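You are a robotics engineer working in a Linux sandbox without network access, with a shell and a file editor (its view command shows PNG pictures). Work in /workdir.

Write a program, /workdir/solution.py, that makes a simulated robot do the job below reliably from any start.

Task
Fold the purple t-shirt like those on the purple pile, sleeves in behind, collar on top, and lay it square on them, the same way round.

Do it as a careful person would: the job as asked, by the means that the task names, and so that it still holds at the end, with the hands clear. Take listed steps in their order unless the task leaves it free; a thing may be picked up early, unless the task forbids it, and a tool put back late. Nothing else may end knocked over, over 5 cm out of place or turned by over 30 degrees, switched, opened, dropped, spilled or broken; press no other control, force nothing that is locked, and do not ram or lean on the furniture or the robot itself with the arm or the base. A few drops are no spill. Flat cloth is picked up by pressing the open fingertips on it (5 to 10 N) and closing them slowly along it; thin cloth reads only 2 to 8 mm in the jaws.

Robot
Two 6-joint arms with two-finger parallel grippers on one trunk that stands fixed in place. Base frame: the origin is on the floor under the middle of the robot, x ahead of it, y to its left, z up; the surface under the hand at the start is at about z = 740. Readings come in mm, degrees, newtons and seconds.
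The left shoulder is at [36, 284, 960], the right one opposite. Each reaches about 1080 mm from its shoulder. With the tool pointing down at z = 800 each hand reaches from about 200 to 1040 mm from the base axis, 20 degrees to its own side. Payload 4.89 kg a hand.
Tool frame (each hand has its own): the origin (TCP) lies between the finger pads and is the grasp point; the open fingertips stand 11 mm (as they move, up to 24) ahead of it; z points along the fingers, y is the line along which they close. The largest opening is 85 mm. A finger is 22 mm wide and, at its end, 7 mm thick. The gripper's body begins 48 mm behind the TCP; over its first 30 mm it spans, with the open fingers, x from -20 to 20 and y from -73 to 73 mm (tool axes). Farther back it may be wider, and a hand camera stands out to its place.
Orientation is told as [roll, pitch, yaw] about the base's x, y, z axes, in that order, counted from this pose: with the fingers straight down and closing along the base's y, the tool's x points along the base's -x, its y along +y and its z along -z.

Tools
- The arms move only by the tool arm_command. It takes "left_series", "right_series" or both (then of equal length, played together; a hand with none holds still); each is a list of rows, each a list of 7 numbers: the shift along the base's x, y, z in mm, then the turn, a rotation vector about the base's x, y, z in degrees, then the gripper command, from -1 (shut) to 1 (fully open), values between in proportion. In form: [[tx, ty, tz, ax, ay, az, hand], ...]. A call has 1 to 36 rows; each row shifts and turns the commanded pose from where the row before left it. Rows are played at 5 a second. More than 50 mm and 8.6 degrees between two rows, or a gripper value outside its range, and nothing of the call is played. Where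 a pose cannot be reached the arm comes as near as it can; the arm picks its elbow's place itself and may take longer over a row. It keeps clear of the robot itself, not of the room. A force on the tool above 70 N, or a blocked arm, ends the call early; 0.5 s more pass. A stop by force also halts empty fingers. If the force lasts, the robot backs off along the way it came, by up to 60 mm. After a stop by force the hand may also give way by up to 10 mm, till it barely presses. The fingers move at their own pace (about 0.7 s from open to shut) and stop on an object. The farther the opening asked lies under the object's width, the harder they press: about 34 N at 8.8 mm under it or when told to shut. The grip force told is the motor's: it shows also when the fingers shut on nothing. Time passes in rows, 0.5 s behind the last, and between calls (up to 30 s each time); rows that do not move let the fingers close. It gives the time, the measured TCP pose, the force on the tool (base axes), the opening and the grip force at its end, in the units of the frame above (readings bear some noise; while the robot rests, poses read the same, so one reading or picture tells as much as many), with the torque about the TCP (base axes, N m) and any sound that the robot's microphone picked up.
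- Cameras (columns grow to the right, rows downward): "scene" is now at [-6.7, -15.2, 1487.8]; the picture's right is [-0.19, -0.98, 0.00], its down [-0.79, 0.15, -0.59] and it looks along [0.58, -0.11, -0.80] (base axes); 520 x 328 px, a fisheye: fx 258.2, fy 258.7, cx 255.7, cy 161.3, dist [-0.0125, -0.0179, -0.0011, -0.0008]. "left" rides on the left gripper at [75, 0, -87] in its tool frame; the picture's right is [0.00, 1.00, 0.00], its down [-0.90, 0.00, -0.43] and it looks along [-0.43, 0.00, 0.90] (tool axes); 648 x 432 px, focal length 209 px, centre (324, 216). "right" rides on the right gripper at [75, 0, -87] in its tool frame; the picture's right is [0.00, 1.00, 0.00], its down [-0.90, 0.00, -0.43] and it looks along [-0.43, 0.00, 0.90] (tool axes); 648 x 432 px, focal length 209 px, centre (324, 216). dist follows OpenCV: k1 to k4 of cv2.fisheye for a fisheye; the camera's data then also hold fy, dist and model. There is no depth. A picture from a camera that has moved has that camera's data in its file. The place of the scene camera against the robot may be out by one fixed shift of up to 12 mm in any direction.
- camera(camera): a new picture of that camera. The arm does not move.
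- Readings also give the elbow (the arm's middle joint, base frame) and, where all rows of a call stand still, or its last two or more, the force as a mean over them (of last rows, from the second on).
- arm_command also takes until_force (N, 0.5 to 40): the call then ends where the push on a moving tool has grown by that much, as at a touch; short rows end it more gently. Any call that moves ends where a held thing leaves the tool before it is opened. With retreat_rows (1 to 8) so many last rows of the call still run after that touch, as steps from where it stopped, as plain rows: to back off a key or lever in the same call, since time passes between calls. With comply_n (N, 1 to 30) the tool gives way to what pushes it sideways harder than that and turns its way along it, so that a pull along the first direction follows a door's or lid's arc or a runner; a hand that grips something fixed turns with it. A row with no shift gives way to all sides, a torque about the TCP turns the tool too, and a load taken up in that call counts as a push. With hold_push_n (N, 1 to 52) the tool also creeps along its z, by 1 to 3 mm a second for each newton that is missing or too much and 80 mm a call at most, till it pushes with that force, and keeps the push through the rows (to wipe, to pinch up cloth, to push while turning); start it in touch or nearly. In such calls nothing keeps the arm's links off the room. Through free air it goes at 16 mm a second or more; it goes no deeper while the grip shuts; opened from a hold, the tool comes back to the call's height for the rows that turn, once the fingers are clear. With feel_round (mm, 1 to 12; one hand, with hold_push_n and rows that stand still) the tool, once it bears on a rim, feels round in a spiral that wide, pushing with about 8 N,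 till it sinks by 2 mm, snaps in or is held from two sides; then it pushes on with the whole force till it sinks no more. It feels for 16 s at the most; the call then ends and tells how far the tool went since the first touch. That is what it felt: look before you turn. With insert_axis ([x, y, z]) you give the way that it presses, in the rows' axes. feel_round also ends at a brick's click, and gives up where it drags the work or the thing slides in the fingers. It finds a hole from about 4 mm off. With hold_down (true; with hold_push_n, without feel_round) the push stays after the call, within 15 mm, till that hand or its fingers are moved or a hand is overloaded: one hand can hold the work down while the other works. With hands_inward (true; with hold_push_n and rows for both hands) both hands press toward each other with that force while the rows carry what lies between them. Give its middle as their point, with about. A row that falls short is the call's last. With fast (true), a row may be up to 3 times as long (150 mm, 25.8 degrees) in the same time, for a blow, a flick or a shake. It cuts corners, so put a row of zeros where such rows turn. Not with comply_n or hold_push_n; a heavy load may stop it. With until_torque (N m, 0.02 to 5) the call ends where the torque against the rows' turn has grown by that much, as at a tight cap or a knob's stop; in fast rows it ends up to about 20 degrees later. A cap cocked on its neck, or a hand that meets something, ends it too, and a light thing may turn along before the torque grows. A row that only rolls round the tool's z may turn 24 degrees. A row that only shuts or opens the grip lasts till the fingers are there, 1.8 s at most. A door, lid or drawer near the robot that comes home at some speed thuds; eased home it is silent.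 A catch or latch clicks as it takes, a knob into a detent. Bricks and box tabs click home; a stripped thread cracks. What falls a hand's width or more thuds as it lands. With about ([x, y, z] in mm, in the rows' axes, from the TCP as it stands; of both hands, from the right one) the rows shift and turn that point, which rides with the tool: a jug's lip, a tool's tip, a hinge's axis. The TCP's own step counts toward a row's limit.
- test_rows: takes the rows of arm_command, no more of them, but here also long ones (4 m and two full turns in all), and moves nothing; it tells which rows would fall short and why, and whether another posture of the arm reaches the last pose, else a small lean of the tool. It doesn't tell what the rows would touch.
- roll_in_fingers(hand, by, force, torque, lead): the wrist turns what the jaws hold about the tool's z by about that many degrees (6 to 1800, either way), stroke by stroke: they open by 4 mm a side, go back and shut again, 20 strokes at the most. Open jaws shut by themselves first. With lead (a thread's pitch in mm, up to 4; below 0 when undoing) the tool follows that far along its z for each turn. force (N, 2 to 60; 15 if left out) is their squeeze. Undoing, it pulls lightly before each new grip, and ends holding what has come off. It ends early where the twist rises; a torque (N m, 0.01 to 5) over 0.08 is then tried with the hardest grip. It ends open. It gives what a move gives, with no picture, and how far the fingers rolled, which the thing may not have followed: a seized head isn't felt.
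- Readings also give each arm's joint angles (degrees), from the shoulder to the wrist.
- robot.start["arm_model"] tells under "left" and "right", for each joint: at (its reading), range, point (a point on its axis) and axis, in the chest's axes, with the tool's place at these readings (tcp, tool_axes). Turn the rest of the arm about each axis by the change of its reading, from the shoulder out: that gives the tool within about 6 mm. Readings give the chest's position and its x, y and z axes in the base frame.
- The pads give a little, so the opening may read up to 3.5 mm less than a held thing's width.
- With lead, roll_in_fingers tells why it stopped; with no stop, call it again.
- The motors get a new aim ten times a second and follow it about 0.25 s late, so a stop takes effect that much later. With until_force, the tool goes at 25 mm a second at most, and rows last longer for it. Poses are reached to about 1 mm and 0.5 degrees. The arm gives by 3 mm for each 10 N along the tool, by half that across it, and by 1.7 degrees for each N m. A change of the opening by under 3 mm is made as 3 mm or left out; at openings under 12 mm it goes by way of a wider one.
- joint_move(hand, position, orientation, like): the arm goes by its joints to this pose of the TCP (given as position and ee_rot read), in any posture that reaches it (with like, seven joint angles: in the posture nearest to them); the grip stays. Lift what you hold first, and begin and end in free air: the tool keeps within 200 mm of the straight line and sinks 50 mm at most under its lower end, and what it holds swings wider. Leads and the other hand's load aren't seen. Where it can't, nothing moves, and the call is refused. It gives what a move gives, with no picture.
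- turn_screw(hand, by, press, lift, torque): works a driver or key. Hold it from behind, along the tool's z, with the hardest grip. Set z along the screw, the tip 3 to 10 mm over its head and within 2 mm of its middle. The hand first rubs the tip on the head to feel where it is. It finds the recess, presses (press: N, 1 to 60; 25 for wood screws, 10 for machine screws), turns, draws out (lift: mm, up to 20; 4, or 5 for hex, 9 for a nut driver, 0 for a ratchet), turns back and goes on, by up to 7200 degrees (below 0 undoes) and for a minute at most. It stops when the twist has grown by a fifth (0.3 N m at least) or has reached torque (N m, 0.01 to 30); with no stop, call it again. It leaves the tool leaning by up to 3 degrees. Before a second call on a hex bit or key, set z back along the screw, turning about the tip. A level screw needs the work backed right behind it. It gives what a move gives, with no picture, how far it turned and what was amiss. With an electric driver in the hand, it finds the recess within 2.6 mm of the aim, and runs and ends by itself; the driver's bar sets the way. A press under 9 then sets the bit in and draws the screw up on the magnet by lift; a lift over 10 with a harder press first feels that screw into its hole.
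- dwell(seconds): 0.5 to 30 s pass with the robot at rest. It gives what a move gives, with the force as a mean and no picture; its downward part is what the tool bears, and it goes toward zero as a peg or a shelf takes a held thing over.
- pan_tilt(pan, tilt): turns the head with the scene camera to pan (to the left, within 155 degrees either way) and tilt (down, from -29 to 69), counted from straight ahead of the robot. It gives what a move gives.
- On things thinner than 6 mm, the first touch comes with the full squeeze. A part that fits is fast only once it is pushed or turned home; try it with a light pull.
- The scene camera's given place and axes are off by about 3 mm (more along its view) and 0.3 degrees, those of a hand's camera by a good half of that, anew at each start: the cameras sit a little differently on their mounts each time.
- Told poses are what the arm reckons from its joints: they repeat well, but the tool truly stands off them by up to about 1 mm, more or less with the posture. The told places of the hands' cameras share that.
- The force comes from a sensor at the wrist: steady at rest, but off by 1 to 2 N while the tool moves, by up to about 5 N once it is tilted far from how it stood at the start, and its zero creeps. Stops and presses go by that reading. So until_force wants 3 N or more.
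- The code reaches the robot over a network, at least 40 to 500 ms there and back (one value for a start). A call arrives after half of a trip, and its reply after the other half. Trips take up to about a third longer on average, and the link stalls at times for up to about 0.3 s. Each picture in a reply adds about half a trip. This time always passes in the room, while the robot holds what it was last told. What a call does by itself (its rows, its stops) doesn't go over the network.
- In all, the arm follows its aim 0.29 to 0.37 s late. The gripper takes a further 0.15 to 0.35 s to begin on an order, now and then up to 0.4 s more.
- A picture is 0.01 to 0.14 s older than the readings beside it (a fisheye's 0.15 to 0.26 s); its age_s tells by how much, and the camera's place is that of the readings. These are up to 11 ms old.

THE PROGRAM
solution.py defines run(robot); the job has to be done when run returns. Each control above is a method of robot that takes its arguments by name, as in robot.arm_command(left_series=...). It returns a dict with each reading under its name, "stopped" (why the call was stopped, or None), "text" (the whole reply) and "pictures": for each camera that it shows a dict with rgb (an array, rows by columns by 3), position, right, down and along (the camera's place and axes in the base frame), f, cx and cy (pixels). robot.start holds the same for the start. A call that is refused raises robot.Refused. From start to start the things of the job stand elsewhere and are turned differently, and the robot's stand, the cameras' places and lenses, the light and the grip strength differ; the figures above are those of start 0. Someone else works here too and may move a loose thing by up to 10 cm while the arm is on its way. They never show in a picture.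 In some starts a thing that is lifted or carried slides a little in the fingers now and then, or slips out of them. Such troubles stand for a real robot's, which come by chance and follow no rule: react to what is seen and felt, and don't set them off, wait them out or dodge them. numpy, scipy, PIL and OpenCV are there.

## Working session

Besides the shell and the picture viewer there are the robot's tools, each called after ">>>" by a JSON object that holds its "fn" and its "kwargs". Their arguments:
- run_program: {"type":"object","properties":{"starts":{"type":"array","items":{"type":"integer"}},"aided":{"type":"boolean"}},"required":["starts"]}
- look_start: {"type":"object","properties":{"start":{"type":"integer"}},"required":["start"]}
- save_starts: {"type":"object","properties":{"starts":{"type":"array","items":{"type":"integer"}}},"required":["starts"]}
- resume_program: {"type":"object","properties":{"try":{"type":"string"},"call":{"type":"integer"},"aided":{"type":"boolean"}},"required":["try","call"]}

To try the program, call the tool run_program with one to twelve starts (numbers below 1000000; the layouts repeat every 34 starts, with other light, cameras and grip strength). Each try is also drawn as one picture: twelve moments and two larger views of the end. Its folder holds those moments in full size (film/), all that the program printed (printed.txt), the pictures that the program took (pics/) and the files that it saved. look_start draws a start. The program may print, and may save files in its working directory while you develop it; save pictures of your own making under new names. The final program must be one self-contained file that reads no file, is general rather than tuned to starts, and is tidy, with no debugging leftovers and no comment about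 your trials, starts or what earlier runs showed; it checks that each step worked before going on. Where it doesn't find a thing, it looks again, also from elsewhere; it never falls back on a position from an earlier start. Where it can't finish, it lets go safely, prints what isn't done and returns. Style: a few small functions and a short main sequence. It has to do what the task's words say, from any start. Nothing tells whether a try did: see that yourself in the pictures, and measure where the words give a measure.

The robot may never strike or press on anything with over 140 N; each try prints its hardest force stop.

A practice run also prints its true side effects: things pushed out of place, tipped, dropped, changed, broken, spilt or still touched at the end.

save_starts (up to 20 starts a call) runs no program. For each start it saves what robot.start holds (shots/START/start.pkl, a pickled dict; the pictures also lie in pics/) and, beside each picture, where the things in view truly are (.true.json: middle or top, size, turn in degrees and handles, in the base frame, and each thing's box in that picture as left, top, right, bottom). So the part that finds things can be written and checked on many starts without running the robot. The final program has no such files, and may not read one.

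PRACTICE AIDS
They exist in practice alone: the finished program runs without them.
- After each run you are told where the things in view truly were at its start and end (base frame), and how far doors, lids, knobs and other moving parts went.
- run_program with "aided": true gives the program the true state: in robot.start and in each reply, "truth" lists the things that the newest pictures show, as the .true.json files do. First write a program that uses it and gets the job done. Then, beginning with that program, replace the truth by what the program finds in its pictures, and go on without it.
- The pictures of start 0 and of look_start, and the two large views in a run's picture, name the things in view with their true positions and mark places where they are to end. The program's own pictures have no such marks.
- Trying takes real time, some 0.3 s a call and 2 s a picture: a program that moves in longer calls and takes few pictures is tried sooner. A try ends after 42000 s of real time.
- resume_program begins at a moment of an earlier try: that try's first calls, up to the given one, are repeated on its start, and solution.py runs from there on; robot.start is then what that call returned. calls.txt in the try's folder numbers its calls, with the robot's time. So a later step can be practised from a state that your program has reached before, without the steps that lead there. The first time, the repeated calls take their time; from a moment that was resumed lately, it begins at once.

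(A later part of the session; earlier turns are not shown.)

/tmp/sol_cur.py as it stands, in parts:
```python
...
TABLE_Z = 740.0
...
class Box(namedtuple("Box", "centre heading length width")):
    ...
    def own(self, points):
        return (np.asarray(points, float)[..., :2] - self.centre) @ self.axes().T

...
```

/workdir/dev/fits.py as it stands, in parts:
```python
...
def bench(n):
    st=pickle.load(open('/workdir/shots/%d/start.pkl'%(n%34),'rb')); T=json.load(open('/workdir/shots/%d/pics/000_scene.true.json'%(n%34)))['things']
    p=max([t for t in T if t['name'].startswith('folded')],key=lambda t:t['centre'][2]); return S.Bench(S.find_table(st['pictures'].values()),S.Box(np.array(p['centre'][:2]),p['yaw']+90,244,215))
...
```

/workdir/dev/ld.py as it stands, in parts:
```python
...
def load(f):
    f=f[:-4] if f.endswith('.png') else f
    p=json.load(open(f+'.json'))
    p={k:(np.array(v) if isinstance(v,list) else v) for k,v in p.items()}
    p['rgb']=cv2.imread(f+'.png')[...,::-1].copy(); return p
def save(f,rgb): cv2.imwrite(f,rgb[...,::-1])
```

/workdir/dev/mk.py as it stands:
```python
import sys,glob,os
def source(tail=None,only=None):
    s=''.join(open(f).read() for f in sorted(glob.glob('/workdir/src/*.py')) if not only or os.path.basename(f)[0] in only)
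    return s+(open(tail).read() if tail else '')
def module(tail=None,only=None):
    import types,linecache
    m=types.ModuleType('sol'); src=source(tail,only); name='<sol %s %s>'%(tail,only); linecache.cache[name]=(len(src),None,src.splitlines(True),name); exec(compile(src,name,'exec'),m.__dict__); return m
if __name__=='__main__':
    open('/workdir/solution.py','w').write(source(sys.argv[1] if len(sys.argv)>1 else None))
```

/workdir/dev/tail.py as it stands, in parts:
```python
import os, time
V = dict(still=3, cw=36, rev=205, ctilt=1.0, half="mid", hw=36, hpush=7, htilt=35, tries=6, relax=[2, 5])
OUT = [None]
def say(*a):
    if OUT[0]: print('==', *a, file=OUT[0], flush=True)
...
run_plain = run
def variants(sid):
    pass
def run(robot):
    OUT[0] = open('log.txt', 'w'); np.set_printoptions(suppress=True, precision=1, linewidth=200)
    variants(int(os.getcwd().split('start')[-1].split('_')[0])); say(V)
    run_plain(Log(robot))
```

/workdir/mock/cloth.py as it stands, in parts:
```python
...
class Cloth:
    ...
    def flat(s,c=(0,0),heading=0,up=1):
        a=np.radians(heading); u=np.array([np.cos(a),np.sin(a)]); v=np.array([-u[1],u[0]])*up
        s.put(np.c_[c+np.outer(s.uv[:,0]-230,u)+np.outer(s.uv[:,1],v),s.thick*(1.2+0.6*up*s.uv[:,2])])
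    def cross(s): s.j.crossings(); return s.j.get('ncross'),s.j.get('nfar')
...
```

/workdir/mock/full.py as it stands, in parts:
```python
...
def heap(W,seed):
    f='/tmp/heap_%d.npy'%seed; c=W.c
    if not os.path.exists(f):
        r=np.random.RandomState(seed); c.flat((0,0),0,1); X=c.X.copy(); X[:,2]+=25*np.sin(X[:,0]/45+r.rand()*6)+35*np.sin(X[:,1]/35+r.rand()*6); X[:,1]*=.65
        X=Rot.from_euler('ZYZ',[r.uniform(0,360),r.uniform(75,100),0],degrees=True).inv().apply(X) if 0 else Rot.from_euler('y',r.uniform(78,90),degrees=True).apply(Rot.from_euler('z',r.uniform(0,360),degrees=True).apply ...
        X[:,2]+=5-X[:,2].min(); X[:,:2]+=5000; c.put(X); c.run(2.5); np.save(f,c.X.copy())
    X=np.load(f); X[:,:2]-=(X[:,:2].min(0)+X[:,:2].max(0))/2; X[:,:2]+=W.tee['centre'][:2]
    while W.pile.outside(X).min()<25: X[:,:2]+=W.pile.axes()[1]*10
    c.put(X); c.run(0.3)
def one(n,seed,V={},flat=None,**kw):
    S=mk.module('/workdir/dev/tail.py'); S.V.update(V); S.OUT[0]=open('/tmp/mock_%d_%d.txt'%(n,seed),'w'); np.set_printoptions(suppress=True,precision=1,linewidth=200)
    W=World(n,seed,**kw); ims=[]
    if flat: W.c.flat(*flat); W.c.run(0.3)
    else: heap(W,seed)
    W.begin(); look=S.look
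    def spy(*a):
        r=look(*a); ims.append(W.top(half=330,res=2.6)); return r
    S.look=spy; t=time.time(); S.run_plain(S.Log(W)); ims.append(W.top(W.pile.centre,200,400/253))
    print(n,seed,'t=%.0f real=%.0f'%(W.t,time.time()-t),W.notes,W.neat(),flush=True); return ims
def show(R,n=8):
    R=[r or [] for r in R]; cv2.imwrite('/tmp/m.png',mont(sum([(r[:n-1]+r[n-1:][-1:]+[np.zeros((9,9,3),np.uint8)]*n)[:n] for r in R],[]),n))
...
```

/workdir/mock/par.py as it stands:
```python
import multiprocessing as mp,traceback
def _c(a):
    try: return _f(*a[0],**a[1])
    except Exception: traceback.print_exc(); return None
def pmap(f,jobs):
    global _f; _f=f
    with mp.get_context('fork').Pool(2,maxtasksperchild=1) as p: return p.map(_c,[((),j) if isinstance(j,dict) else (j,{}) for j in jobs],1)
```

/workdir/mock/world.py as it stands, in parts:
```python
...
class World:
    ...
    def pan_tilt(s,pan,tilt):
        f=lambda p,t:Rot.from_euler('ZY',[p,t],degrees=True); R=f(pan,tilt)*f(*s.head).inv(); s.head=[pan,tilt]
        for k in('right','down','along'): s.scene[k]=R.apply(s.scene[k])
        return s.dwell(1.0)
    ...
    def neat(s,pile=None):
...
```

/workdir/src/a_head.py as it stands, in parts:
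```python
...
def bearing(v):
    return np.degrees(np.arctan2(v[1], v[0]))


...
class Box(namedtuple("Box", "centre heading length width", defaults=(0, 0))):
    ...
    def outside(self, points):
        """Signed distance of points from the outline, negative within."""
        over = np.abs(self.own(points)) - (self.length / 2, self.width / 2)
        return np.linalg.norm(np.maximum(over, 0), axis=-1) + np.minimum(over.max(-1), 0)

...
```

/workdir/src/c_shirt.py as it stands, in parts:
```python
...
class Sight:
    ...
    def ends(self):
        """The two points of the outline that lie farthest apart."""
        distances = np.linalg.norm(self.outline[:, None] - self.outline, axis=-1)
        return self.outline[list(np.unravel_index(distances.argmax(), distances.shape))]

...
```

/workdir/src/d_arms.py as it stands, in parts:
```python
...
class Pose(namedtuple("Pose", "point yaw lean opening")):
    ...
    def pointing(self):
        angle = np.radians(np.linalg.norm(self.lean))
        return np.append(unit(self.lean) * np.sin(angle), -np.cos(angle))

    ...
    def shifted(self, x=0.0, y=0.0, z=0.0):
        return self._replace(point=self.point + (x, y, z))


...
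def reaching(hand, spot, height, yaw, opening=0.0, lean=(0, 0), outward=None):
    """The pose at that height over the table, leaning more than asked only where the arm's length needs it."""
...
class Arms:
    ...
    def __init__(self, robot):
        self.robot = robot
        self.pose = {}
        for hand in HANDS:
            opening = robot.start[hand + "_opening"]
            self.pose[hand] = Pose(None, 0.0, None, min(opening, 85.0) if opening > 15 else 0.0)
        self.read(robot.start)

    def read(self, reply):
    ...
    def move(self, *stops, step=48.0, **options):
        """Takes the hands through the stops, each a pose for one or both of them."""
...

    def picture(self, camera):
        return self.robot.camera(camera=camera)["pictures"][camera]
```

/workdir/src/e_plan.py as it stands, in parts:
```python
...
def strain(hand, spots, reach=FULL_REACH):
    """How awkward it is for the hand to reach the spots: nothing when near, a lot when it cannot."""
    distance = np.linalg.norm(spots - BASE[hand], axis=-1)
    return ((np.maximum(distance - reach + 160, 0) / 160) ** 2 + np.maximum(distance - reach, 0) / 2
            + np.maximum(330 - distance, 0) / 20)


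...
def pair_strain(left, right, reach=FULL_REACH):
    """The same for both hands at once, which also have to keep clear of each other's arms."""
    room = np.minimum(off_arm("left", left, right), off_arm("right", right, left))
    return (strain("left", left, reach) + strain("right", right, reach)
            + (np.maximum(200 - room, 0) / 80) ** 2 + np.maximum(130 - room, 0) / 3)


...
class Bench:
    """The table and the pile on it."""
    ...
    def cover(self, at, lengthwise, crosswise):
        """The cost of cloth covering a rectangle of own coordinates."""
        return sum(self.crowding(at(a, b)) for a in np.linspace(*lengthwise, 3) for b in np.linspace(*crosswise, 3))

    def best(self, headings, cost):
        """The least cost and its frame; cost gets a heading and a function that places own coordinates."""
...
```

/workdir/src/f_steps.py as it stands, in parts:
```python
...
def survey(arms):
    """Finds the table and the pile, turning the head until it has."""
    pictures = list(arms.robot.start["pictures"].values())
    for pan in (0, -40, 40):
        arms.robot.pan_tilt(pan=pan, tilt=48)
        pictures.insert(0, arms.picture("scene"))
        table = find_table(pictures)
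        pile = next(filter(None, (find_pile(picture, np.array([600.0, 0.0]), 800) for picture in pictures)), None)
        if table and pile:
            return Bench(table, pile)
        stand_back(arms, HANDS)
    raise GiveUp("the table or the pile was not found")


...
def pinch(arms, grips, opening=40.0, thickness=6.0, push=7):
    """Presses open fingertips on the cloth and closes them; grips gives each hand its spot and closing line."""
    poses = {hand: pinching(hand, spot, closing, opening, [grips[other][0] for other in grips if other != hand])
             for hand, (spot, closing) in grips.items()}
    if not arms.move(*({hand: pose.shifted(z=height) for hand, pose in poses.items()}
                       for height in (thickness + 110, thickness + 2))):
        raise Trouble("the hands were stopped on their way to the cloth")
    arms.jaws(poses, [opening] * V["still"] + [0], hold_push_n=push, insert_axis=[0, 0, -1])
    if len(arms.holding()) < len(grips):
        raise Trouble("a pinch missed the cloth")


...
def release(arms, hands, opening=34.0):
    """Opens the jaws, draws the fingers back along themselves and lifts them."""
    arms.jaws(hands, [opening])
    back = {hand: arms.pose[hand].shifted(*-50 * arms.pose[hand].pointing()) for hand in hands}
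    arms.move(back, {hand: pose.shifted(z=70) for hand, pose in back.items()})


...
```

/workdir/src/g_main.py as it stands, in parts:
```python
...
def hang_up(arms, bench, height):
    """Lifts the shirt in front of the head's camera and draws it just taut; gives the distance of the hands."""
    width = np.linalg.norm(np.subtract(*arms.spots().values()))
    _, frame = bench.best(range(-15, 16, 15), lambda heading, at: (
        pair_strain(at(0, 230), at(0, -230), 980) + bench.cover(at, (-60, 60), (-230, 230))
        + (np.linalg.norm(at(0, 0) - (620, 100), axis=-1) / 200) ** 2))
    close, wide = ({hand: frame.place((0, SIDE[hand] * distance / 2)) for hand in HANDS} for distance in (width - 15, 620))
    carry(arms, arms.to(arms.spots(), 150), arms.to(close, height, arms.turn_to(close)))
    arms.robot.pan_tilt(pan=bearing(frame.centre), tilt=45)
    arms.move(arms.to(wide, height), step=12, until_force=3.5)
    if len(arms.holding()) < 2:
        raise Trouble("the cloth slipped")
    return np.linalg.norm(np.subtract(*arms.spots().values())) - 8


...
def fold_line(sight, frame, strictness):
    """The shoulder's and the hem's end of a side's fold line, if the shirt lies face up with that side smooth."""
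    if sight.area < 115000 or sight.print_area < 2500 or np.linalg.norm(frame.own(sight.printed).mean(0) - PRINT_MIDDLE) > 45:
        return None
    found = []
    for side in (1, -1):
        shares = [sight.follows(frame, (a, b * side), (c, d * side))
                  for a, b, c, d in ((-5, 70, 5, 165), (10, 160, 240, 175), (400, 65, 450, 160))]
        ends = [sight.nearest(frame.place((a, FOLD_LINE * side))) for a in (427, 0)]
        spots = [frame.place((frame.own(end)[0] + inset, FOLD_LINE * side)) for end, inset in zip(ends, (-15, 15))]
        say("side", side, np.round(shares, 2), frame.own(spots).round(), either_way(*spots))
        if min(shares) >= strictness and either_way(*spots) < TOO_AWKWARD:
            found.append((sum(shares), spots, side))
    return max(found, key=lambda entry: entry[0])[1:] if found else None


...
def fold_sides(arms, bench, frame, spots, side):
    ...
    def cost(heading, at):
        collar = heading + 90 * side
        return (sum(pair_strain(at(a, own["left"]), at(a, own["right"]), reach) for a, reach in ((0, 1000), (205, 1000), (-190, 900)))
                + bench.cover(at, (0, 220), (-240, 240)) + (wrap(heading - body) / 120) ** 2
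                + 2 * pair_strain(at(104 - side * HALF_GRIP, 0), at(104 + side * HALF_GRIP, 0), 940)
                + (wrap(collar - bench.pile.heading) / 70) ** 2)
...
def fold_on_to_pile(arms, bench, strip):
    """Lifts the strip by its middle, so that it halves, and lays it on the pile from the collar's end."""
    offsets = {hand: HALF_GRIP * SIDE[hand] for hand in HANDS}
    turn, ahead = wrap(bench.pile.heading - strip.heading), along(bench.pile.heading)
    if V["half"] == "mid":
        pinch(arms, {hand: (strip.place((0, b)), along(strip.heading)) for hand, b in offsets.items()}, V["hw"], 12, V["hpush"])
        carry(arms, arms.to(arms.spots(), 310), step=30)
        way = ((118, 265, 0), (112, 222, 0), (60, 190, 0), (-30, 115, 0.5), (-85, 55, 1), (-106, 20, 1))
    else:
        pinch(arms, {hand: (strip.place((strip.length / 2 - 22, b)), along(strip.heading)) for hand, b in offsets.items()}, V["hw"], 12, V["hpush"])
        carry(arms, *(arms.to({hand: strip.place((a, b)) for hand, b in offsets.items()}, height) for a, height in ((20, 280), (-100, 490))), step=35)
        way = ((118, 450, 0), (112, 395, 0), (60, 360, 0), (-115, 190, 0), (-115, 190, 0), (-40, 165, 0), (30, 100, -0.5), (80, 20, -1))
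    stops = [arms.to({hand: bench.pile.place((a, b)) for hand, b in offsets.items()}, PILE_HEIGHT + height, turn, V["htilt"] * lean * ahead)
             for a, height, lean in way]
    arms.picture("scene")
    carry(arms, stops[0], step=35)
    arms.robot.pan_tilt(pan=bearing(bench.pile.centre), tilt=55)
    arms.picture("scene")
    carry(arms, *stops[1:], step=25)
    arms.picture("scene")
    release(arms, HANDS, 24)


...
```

View /tmp/m.png

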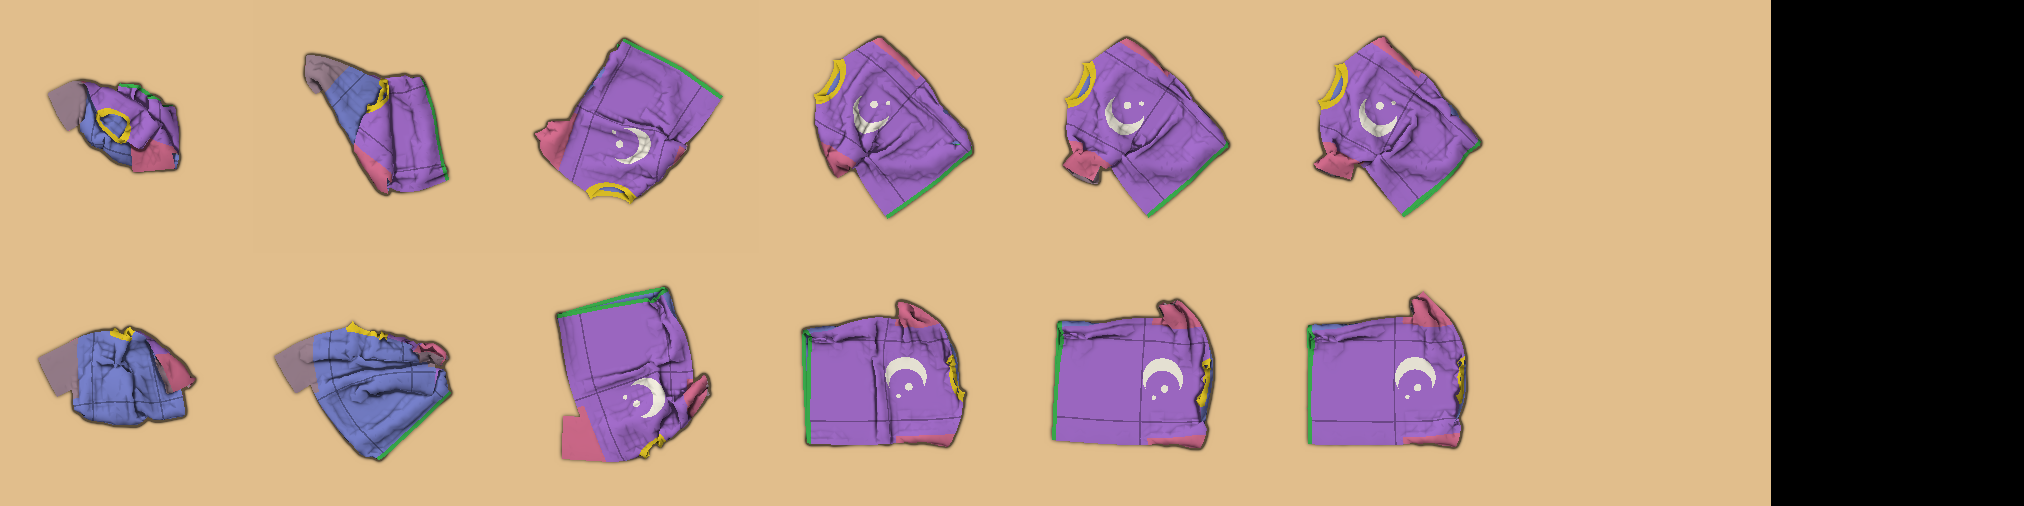

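```bash
cd /workdir/mock; python3 - <<'E'
s=open('full.py').read()
a=s.index("    if not os.path.exists(f):"); b=s.index("    X=np.load(f)")
s=s[:a]+'''    if not os.path.exists(f):
        r=np.random.RandomState(seed); c.flat((5000,5000),r.uniform(0,360),r.choice([-1,1])); c.run(.2); A=c.A; k=r.randint(len(c.tri)); p=c.X[c.tri[k]].mean(0)
        A['AI'][:3]=c.tri[k]; A['AW'][0]=(1/3,1/3,1/3,.3); c.j.set(na=1); ph=r.rand()*6
        path=[p+(0,0,z) for z in np.arange(0,600,7)]; path+=[path[-1]]*30; path+=[p+(45*np.sin(z/55+ph)*min(1,(600-z)/99),45*np.cos(z/55+ph)*min(1,(600-z)/99),z) for z in np.arange(600,40,-4)]
        for a,b in zip(path,path[1:]): A['A0'][0,:3]=a; A['A1'][0,:3]=b; c.run(.02)
        c.j.set(na=0); c.run(1); np.save(f,c.X.copy()); print('heap',seed,c.cross())
'''+s[b:]
open('full.py','w').write(s)
E
rm /tmp/heap_*; rm -f /tmp/m.png; timeout 570 python3 - <<'E'
from full import *
show(pmap(one,[dict(n=0,seed=1,flat=((600,150),30,-1)),dict(n=7,seed=2,flat=((700,200),100,-1)),dict(n=4,seed=3),dict(n=1,seed=4)]))
E
grep -h "== [sLfTp]" /tmp/mock_0_1.txt /tmp/mock_7_2.txt | cut -c1-200
```

```text
0 1 t=95 real=41 [] {'L': 230, 'W': 230, 'edge': 42, 'out': 14, 'fill': 89, 'zmax': 48, 'zsd': 12, 'neckx': 33, 'necky': -11, 'chest': 92}
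7 2 t=101 real=45 [] {'L': 238, 'W': 290, 'edge': 64, 'out': 50, 'fill': 74, 'zmax': 60, 'zsd': 17, 'neckx': 47, 'necky': 1, 'chest': 85}
heap 4 (88, 0)
Not done: the shirt could not be folded
1 4 t=108 real=74 [(78.7, 'missed pinch right')] {'L': 290, 'W': 326, 'edge': 150, 'out': 106, 'fill': 60, 'zmax': 14, 'zsd': 14, 'neckx': 287, 'necky': 79, 'chest': 24}
heap 3 (25, 0)
Not done: the shirt could not be folded
== LOOK 0 area 160631.25 print 0.0 support 1616 Box(centre=array([400. ,  35.1]), heading=np.float64(29.915679594929255), length=0, width=0)
== print pixels 5
== LOOK 1 area 130468.75 print 437.5 support 964 Box(centre=array([438.5,  -8.9]), heading=np.float64(81.88062263167816), length=0, width=0)
== print pixels 376
== LOOK 2 area 149200.0 print 3800.0 support 1328 Box(centre=array([534.7,  60.3]), heading=np.float64(43.07535181083745), length=0, width=0)
== side 1 [1. 1. 1.] [[408. 104.]
== side -1 [1. 1. 1.] [[ 406. -104.]
== fold 0.6 Box(centre=array([522.1, 207.2]), heading=np.float64(-56.92464818916255), length=0, width=0) -46.92464818916255
== pile Box(centre=array([ 502.3, -314. ]), heading=np.float64(13.433114056805048), length=np.float64(242.97712253491406), width=np.float64(212.97794959563078))
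== strip Box(centre=array([573.4, 144.7]), heading=np.float64(33.76298481073582), length=np.float64(436.1716410922194), width=np.float64(204.01211899174632)) 11.11792486116454 3868.75 [65.3 23.7]
== LOOK 0 area 160537.5 print 0.0 support 1618 Box(centre=array([739.8, -26.9]), heading=np.float64(100.0076818802572), length=0, width=0)
== print pixels 312
== LOOK 1 area 123825.0 print 2868.75 support 884 Box(centre=array([799.3, -11.7]), heading=np.float64(82.46966454223733), length=0, width=0)
== side 1 [1.  1.  0.3] [[401. 104.]
== side -1 [0.4 0.  0.2] [[ 407. -104.]
== print pixels 7
== LOOK 2 area 149756.25 print 3818.75 support 1360 Box(centre=array([645.2, -25.3]), heading=np.float64(90.59940191729062), length=0, width=0)
== side 1 [1. 1. 1.] [[406. 104.]
== side -1 [1. 1. 1.] [[ 409. -104.]
== fold 2.6 Box(centre=array([661.8, 252.1]), heading=np.float64(-49.40059808270938), length=0, width=0) 0.5994019172906206
== pile Box(centre=array([ 682.2, -274. ]), heading=np.float64(356.88013131461884), length=np.float64(240.60667728409751), width=np.float64(211.60716470894036))
== strip Box(centre=array([721.6, 192. ]), heading=np.float64(40.4810476500835), length=np.float64(431.67790394942995), width=np.float64(201.22407703409334)) 9.997417250384274 3500.0 [64.7 21.9]Traceback (most recent call last):
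  File "/workdir/mock/par.py", line 3, in _c
    try: return _f(*a[0],**a[1])
                ~~^^^^^^^^^^^^^^
  File "/workdir/mock/full.py", line 24, in one
    print(n,seed,'t=%.0f real=%.0f'%(W.t,time.time()-t),W.notes,W.neat(),flush=True); return ims
                                                                ~~~~~~^^
  File "/workdir/mock/world.py", line 152, in neat
    q=(np.argwhere(m)[:,::-1]-n/2)*2.; lo,hi=q.min(0),q.max(0); core=[]
                                             ~~~~~^^^
    return umr_minimum(a, axis, None, out, keepdims, initial, where)
ValueError: zero-size array to reduction operation minimum which has no identity
```

View /tmp/m.png

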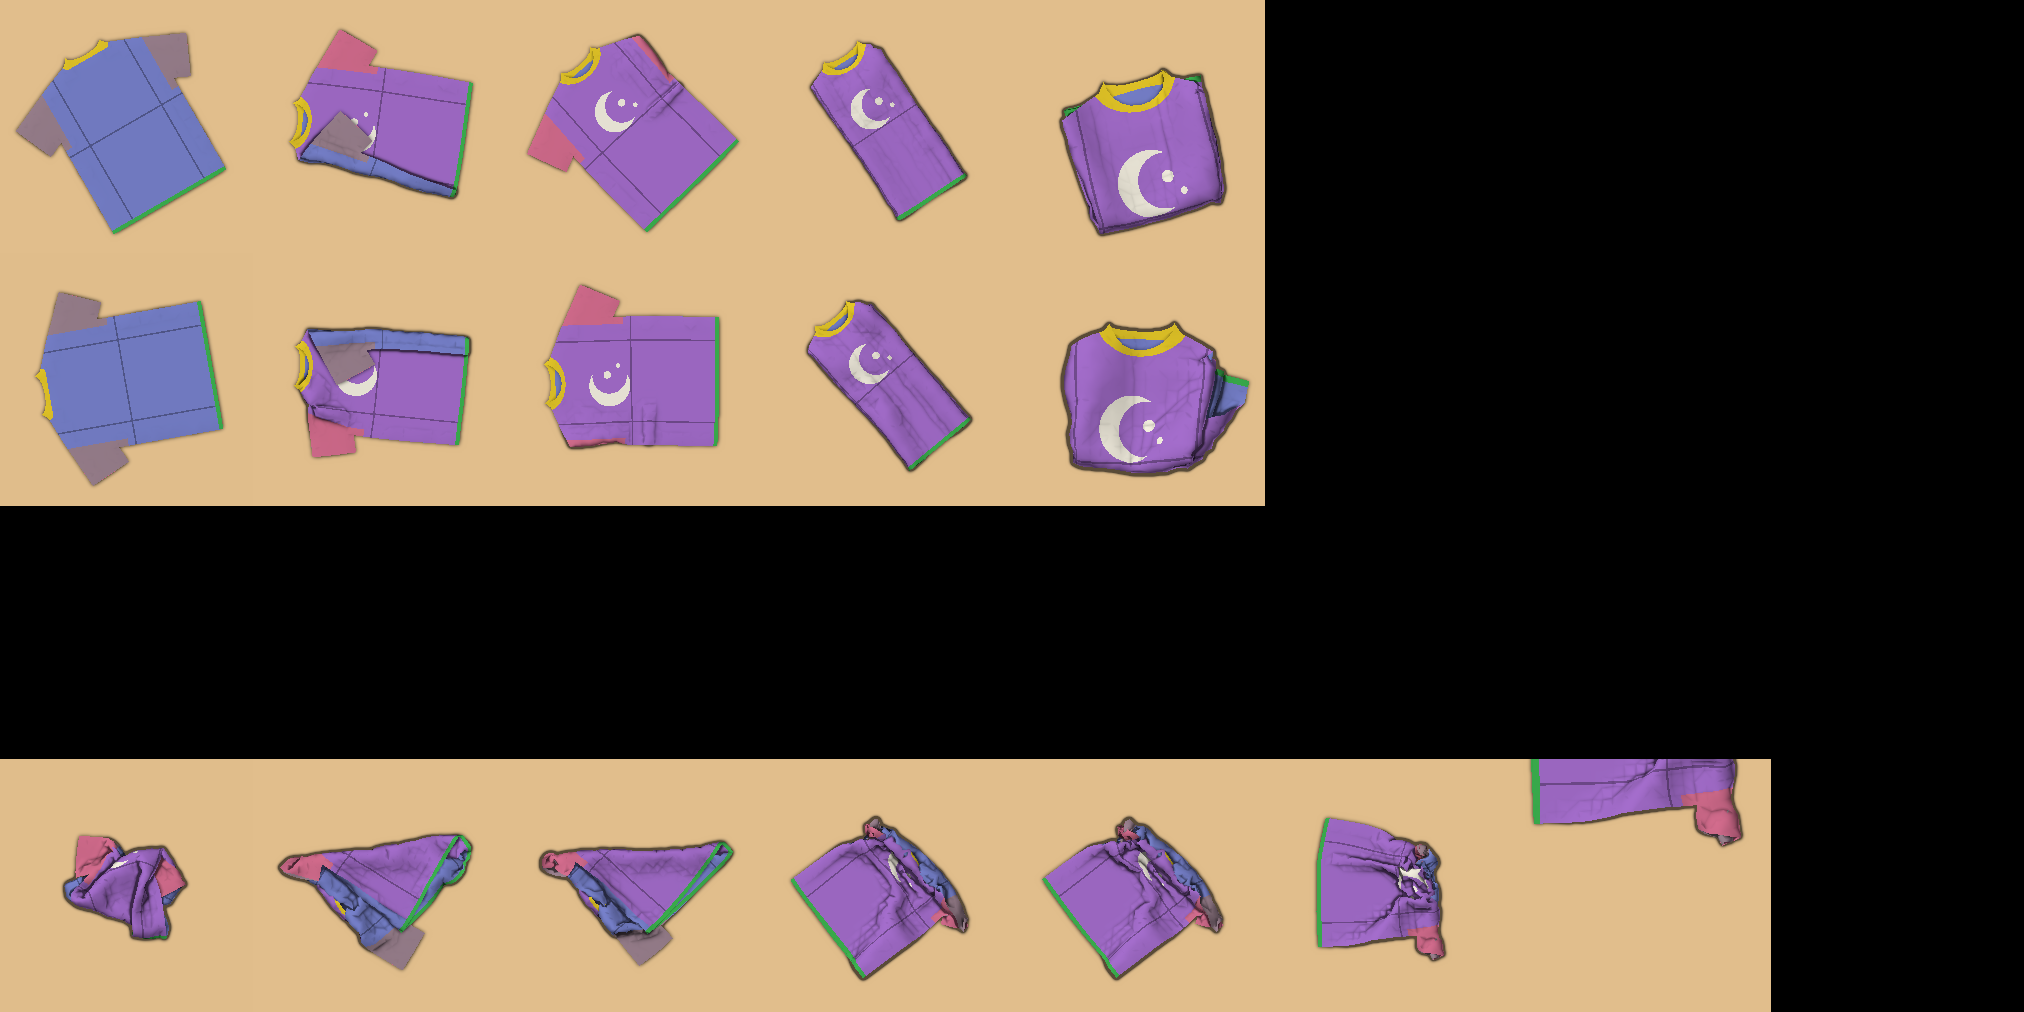

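```bash
cd /workdir; python3 - <<'E'
s=open('src/g_main.py').read()
s=s.replace("    if sight.area < 115000 or sight.print_area < 2500 or np.linalg.norm(frame.own(sight.printed).mean(0) - PRINT_MIDDLE) > 45:","    if sight.area < 115000 or sight.print_area < 300 or np.linalg.norm(frame.own(sight.printed).mean(0) - PRINT_MIDDLE) > 65:")
s=s.replace("    arms.robot.pan_tilt(pan=bearing(frame.centre), tilt=45)\n","    arms.face(frame.centre)\n")
s=s.replace("    arms.robot.pan_tilt(pan=bearing(bench.pile.centre), tilt=55)\n","")
open('src/g_main.py','w').write(s)
s=open('src/d_arms.py').read()
s=s.replace('''    def picture(self, camera):''','''    def face(self, spot):
        """Turns the head to the spot, unless it is well in view already."""
        if abs(self.pan - bearing(spot)) > 20:
            self.turn_head(bearing(spot))

    def turn_head(self, pan):
        self.pan = float(pan)
        self.robot.pan_tilt(pan=self.pan, tilt=47)

    def picture(self, camera):''').replace("        self.pose = {}\n","        self.pan = None\n        self.pose = {}\n")
open('src/d_arms.py','w').write(s)
s=open('src/f_steps.py').read()
s=s.replace("arms.robot.pan_tilt(pan=pan, tilt=48)","arms.turn_head(pan)")
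open('src/f_steps.py','w').write(s)
s=open('mock/full.py').read()
s=s.replace("W.notes,W.neat(),","W.notes,W.neat() if W.pile.outside(W.c.X.mean(0))<0 else None,")
s=s.replace("    if flat: W.c.flat(*flat); W.c.run(0.3)\n","""    if flat==1:
        r=np.random.RandomState(seed); B=S.Bench(W.table,W.pile); h=r.uniform(0,360)
        _,F=B.best([h],lambda h,at:B.cover(at,(-230,230),(-250,250))+S.strain('left',at(0,0),800)+S.strain('right',at(0,0),900)); flat=(F.centre,h,r.choice([1,-1]))
    if flat: W.c.flat(*flat); W.c.run(0.3)
""")
open('mock/full.py','w').write(s)
s=open('dev/tail.py').read()
s=s.replace("tries=6, relax=[2, 5]","tries=5, relax=[2, 4]").replace("def variants(sid):\n    pass\n","""def variants(sid):
    k=[1,2,6,9,12,13,16,19,20,27,29,33].index(sid)
    V.update(half='top' if k%3==2 else 'mid',hw=(36,50)[k%2],hpush=(7,10)[k//2%2],htilt=(35,10)[k//6],ctilt=(1,1,.5,1)[k%4],still=(3,2)[k//3%2],cw=(36,28)[k//4%2])
""")
open('dev/tail.py','w').write(s)
E
cd mock; rm -f /tmp/m.png; timeout 570 python3 - <<'E'
from full import *
show(pmap(one,[dict(n=n,seed=n,flat=1,V=dict(half='top' if k%3==2 else 'mid')) for k,n in enumerate([1,2,6,9,12,13,16,19,20,27,29,33])]),5)
im=cv2.imread('/tmp/m.png'); h=im.shape[0]//2; cv2.imwrite('/tmp/m.png',cv2.resize(np.hstack([im[:h],im[h:]]),None,fx=.75,fy=.75,interpolation=cv2.INTER_AREA))
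E
```

```text
Not done: the table or the pile was not found
1 1 t=7 real=3 [] None
Not done: the table or the pile was not found
6 6 t=7 real=2 [] None
9 9 t=51 real=24 [(7.1, 'out of reach right [718. 203. 896.]')] {'L': 252, 'W': 280, 'edge': 52, 'out': 32, 'fill': 76, 'zmax': 52, 'zsd': 16, 'neckx': 62, 'necky': -2, 'chest': 85}
Not done: the table or the pile was not found
12 12 t=7 real=3 [] None
2 2 t=93 real=44 [(62.0, 'out of reach left [804. 199. 780.]')] {'L': 250, 'W': 252, 'edge': 44, 'out': 16, 'fill': 82, 'zmax': 50, 'zsd': 11, 'neckx': 50, 'necky': 26, 'chest': 90}
13 13 t=54 real=25 [(6.5, 'out of reach right [902. -52. 877.]'), (19.7, 'out of reach right [ 786. -303.  782.]'), (28.2, 'hands collide -5'), (45.2, 'out of reach left [597. -78. 894.]')] {'L': 246, 'W': 300, 'edge': 48, 'out': 18, 'fill': 83, 'zmax': 36, 'zsd': 13, 'neckx': 87, 'necky': -2, 'chest': 86}
16 16 t=97 real=45 [(24.2, 'out of reach left [963. 514. 852.]'), (62.7, 'out of reach left [796. 448. 807.]'), (70.8, 'out of reach right [668. 297. 877.]'), (71.0, 'hands collide -6')] {'L': 242, 'W': 308, 'edge': 48, 'out': 28, 'fill': 70, 'zmax': 65, 'zsd': 21, 'neckx': 56, 'necky': -35, 'chest': 79}
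Not done: the table or the pile was not found
20 20 t=7 real=4 [] None
19 19 t=94 real=40 [(62.8, 'out of reach left [833. 359. 841.]'), (70.5, 'out of reach right [650. 283. 885.]')] {'L': 246, 'W': 248, 'edge': 20, 'out': 20, 'fill': 82, 'zmax': 51, 'zsd': 10, 'neckx': 64, 'necky': 12, 'chest': 89}
27 27 t=52 real=23 [] {'L': 250, 'W': 246, 'edge': 16, 'out': 20, 'fill': 83, 'zmax': 57, 'zsd': 13, 'neckx': 69, 'necky': -11, 'chest': 89}
29 29 t=52 real=19 [(20.1, 'out of reach right [683. -88. 763.]')] {'L': 250, 'W': 262, 'edge': 40, 'out': 24, 'fill': 76, 'zmax': 43, 'zsd': 13, 'neckx': 65, 'necky': 17, 'chest': 84}
33 33 t=57 real=22 [(46.2, 'out of reach left [ 632. -161.  833.]')] {'L': 238, 'W': 356, 'edge': 82, 'out': 24, 'fill': 81, 'zmax': 23, 'zsd': 12, 'neckx': 72, 'necky': -8, 'chest': 74}
```

View /tmp/m.png

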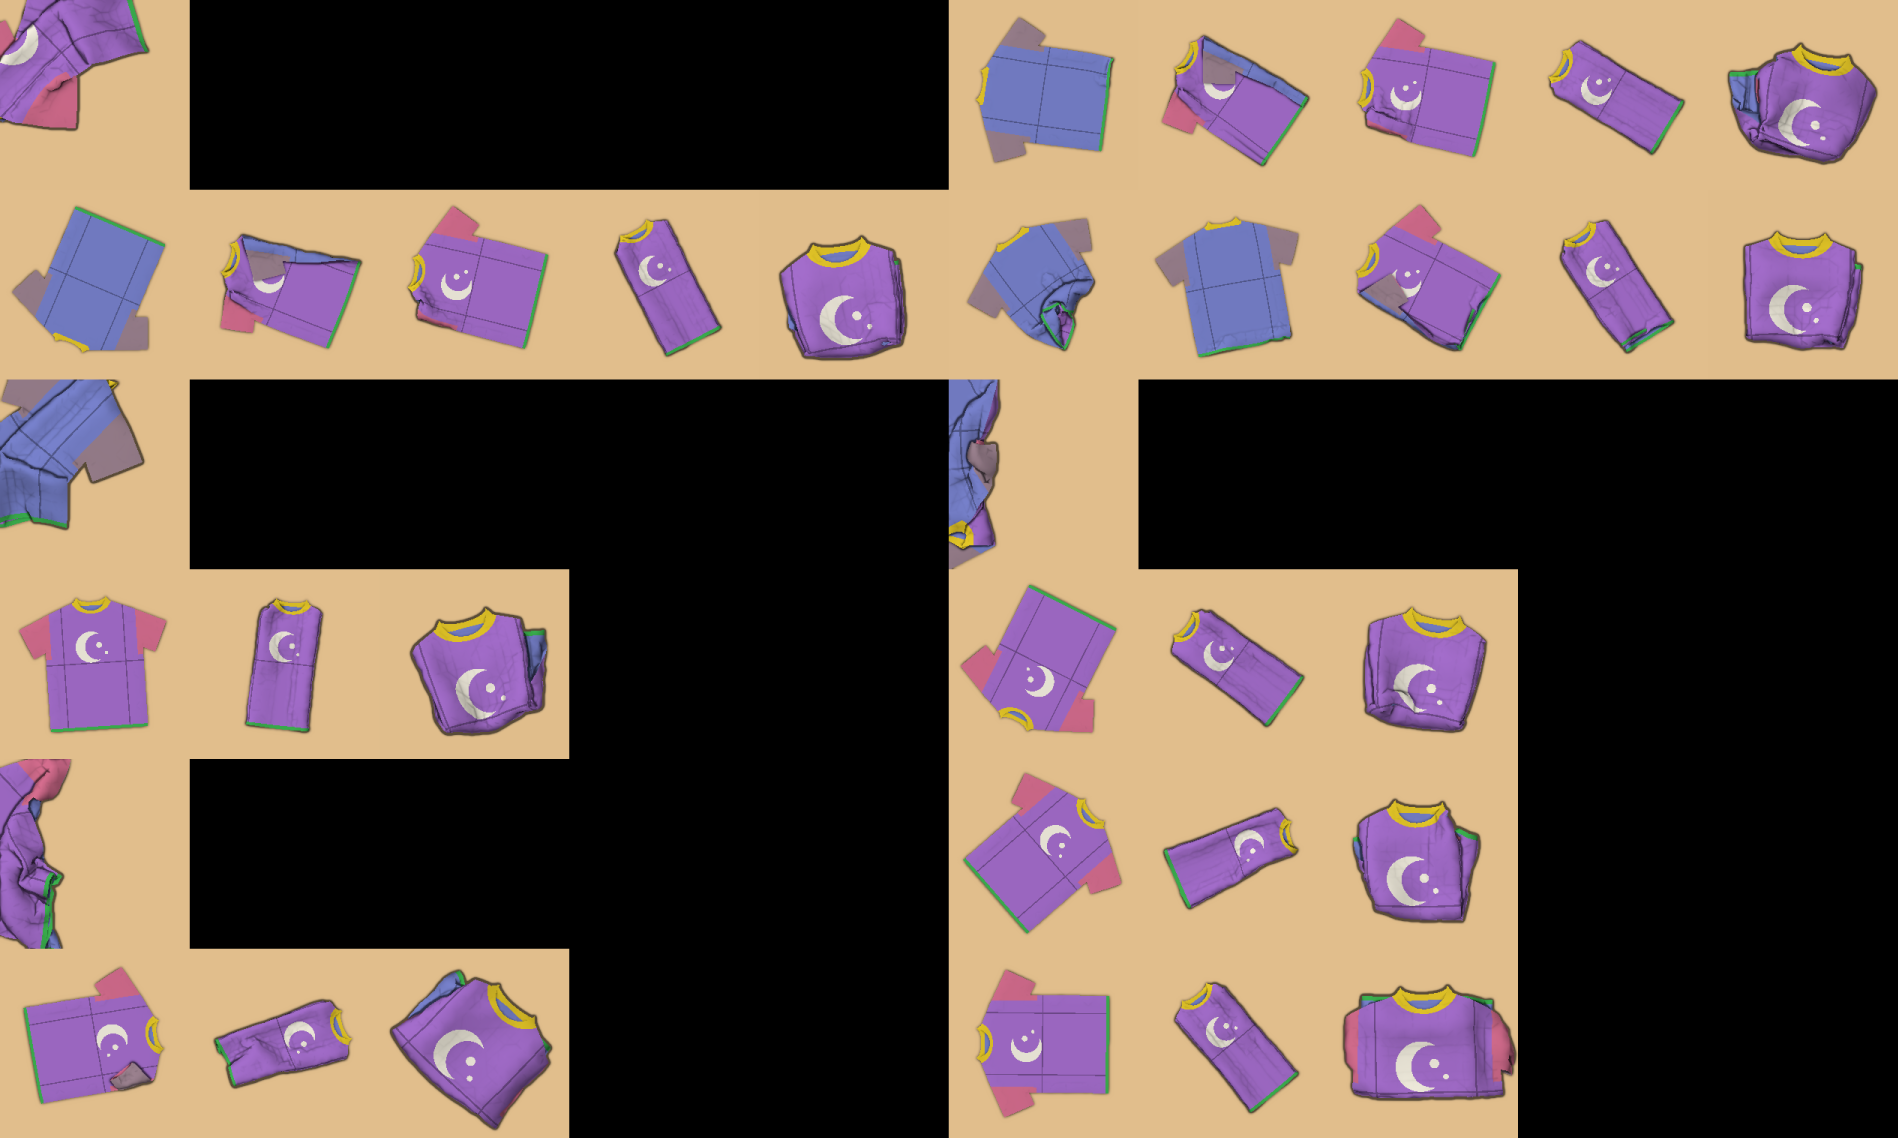

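```bash
cd /workdir; python3 - <<'E'
s=open('src/f_steps.py').read()
s=s.replace('''    if not arms.move(*({hand: pose.shifted(z=height) for hand, pose in poses.items()}
                       for height in (thickness + 110, thickness + 2))):
''','''    above = {hand: reaching(hand, pose.point[:2], 120, pose.yaw, opening) for hand, pose in poses.items()}
    if not arms.move(above, {hand: pose.shifted(z=thickness + 2) for hand, pose in poses.items()}):
''')
s=s.replace('''    back = {hand: arms.pose[hand].shifted(*-50 * arms.pose[hand].pointing()) for hand in hands}
    arms.move(back, {hand: pose.shifted(z=70) for hand, pose in back.items()})
''','''    back = {hand: arms.pose[hand].shifted(*-35 * arms.pose[hand].pointing()) for hand in hands}
    arms.move(back, {hand: reaching(hand, pose.point[:2], pose.point[2] - TABLE_Z + 80, pose.yaw, opening)
                     for hand, pose in back.items()})
''')
open('src/f_steps.py','w').write(s)
s=open('src/g_main.py').read()
s=s.replace("(-190, 900)))","(-190, 870)))")
open('src/g_main.py','w').write(s)
s=open('mock/full.py').read()
s=s.replace("B.cover(at,(-230,230),(-250,250))+S.strain('left',at(0,0),800)+S.strain('right',at(0,0),900))","10*B.cover(at,(-230,230),(-250,250))+S.strain('left',at(0,0),900)+S.strain('right',at(0,0),1000))")
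open('mock/full.py','w').write(s)
E
cd mock; rm -f /tmp/m.png; timeout 570 python3 - <<'E'
from full import *
show(pmap(one,[dict(n=n,seed=n,flat=1,V=dict(half='top' if k%3==2 else 'mid')) for k,n in enumerate([1,6,12,20,13,16])]),5)
E
grep -h "== [lfT]" /tmp/mock_1_1.txt /tmp/mock_6_6.txt /tmp/mock_12_12.txt /tmp/mock_20_20.txt | cut -c1-200
```

```text
1 1 t=64 real=26 [] {'L': 248, 'W': 248, 'edge': 22, 'out': 22, 'fill': 77, 'zmax': 68, 'zsd': 17, 'neckx': 65, 'necky': -14, 'chest': 90}
Not done: the shirt could not be folded
6 6 t=87 real=35 [(39.7, 'pressed into table right')] None
12 12 t=57 real=21 [(45.8, 'out of reach right [ 817. -270.  817.]')] {'L': 230, 'W': 332, 'edge': 64, 'out': 20, 'fill': 82, 'zmax': 32, 'zsd': 11, 'neckx': 80, 'necky': -4, 'chest': 76}
20 20 t=97 real=40 [(58.8, 'pressed into table right'), (59.1, 'hand body on table right -1'), (59.1, 'pulling hard right 9'), (59.1, 'pressed into table right'), (59.6, 'hand body on table right -9'), (59.6, 'pulling hard right 18'), (59.6, 'pressed into table right'), (59.8, 'hand body on table right -14'), (59.8, 'pulling hard right 14'), (59.8, 'pressed into table right'), (60.3, 'hand body on table right -14'), (60.3, 'pulling hard right 14'), (60.3, 'pressed into table right'), (60.5, 'hand body on table right -1'), (60.5, 'pulling hard right 10'), (60.5, 'pressed into table right'), (68.6, 'hands collide -7'), (73.7, 'hands collide -39')] {'L': 252, 'W': 234, 'edge': 52, 'out': 18, 'fill': 85, 'zmax': 48, 'zsd': 11, 'neckx': 44, 'necky': 13, 'chest': 6}
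16 16 t=80 real=30 [(49.9, 'out of reach right [665. 509. 877.]')] {'L': 250, 'W': 296, 'edge': 46, 'out': 32, 'fill': 74, 'zmax': 63, 'zsd': 16, 'neckx': 75, 'necky': -4, 'chest': 63}
Not done: the shirt could not be folded
13 13 t=99 real=84 [(30.7, 'missed pinch right')] None
== fold 5.3 Box(centre=array([681.9, 264.6]), heading=np.float64(-49.81958159044558), length=0, width=0) 60.18041840955442
== lay 7.5 Box(centre=array([ 947.7, -142.3]), heading=165, length=0, width=0) -1 389.40683184311865
== lay 10.4 Box(centre=array([537.9, -29.8]), heading=-15, length=0, width=0) 1 414.2007647050931
== lay 5.5 Box(centre=array([1029.8,   89.9]), heading=180, length=0, width=0) -1 357.7738414170863
== lay 3.5 Box(centre=array([1051.8,  -68.7]), heading=180, length=0, width=0) -1 488.5335677477226
== fold 1.9 Box(centre=array([594.1, 193.1]), heading=np.float64(-54.55042135835762), length=0, width=0) -34.55042135835762
== lay 0.5 Box(centre=array([468.1, 253.8]), heading=0, length=0, width=0) 1 390.15737629589194
== lay 0.5 Box(centre=array([468.1, 253.8]), heading=0, length=0, width=0) 1 385.39060432455
== fold 19.4 Box(centre=array([666.2, -72.4]), heading=np.float64(194.48576966065053), length=0, width=0) 174.48576966065053
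```

```bash
cd /workdir; python3 - <<'E'
s=open('src/g_main.py').read()
s=s.replace('''        return (sum(pair_strain(at(a, own["left"]), at(a, own["right"]), reach) for a, reach in ((0, 1000), (205, 1000), (-190, 870)))
''','''        ends = lambda a: (at(a, own["left"]), at(a, own["right"]))
        return (pair_strain(*ends(0), 950) + pair_strain(*ends(205), 1000) + np.minimum(pair_strain(*ends(-190), 870), 4)
''').replace("+ bench.cover(at, (0, 220), (-240, 240))","+ 2 * bench.cover(at, (0, 220), (-240, 240))")
open('src/g_main.py','w').write(s)
s=open('dev/tail.py').read()
s=s.replace("[1,2,6,9,12,13,16,19,20,27,29,33]","[0,2,4,5,8,9,10,11,15,27,30,33]")
open('dev/tail.py','w').write(s)
E
python3 dev/mk.py dev/tail.py; cd mock; timeout 500 python3 - <<'E'
from full import *
show(pmap(one,[dict(n=n,seed=n,flat=1,V=dict(half='top' if k%3==2 else 'mid')) for k,n in enumerate([0,5,15,30])]),5)
E
```

```text
5 5 t=69 real=34 [] {'L': 248, 'W': 252, 'edge': 44, 'out': 20, 'fill': 82, 'zmax': 56, 'zsd': 15, 'neckx': 51, 'necky': -50, 'chest': 80}
0 0 t=96 real=44 [] {'L': 248, 'W': 242, 'edge': 38, 'out': 16, 'fill': 84, 'zmax': 49, 'zsd': 13, 'neckx': 64, 'necky': 20, 'chest': 87}
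15 15 t=57 real=24 [] {'L': 230, 'W': 296, 'edge': 84, 'out': 28, 'fill': 83, 'zmax': 57, 'zsd': 16, 'neckx': 87, 'necky': -19, 'chest': 78}
30 30 t=74 real=28 [] {'L': 240, 'W': 268, 'edge': 30, 'out': 20, 'fill': 81, 'zmax': 50, 'zsd': 13, 'neckx': 46, 'necky': -12, 'chest': 87}
```

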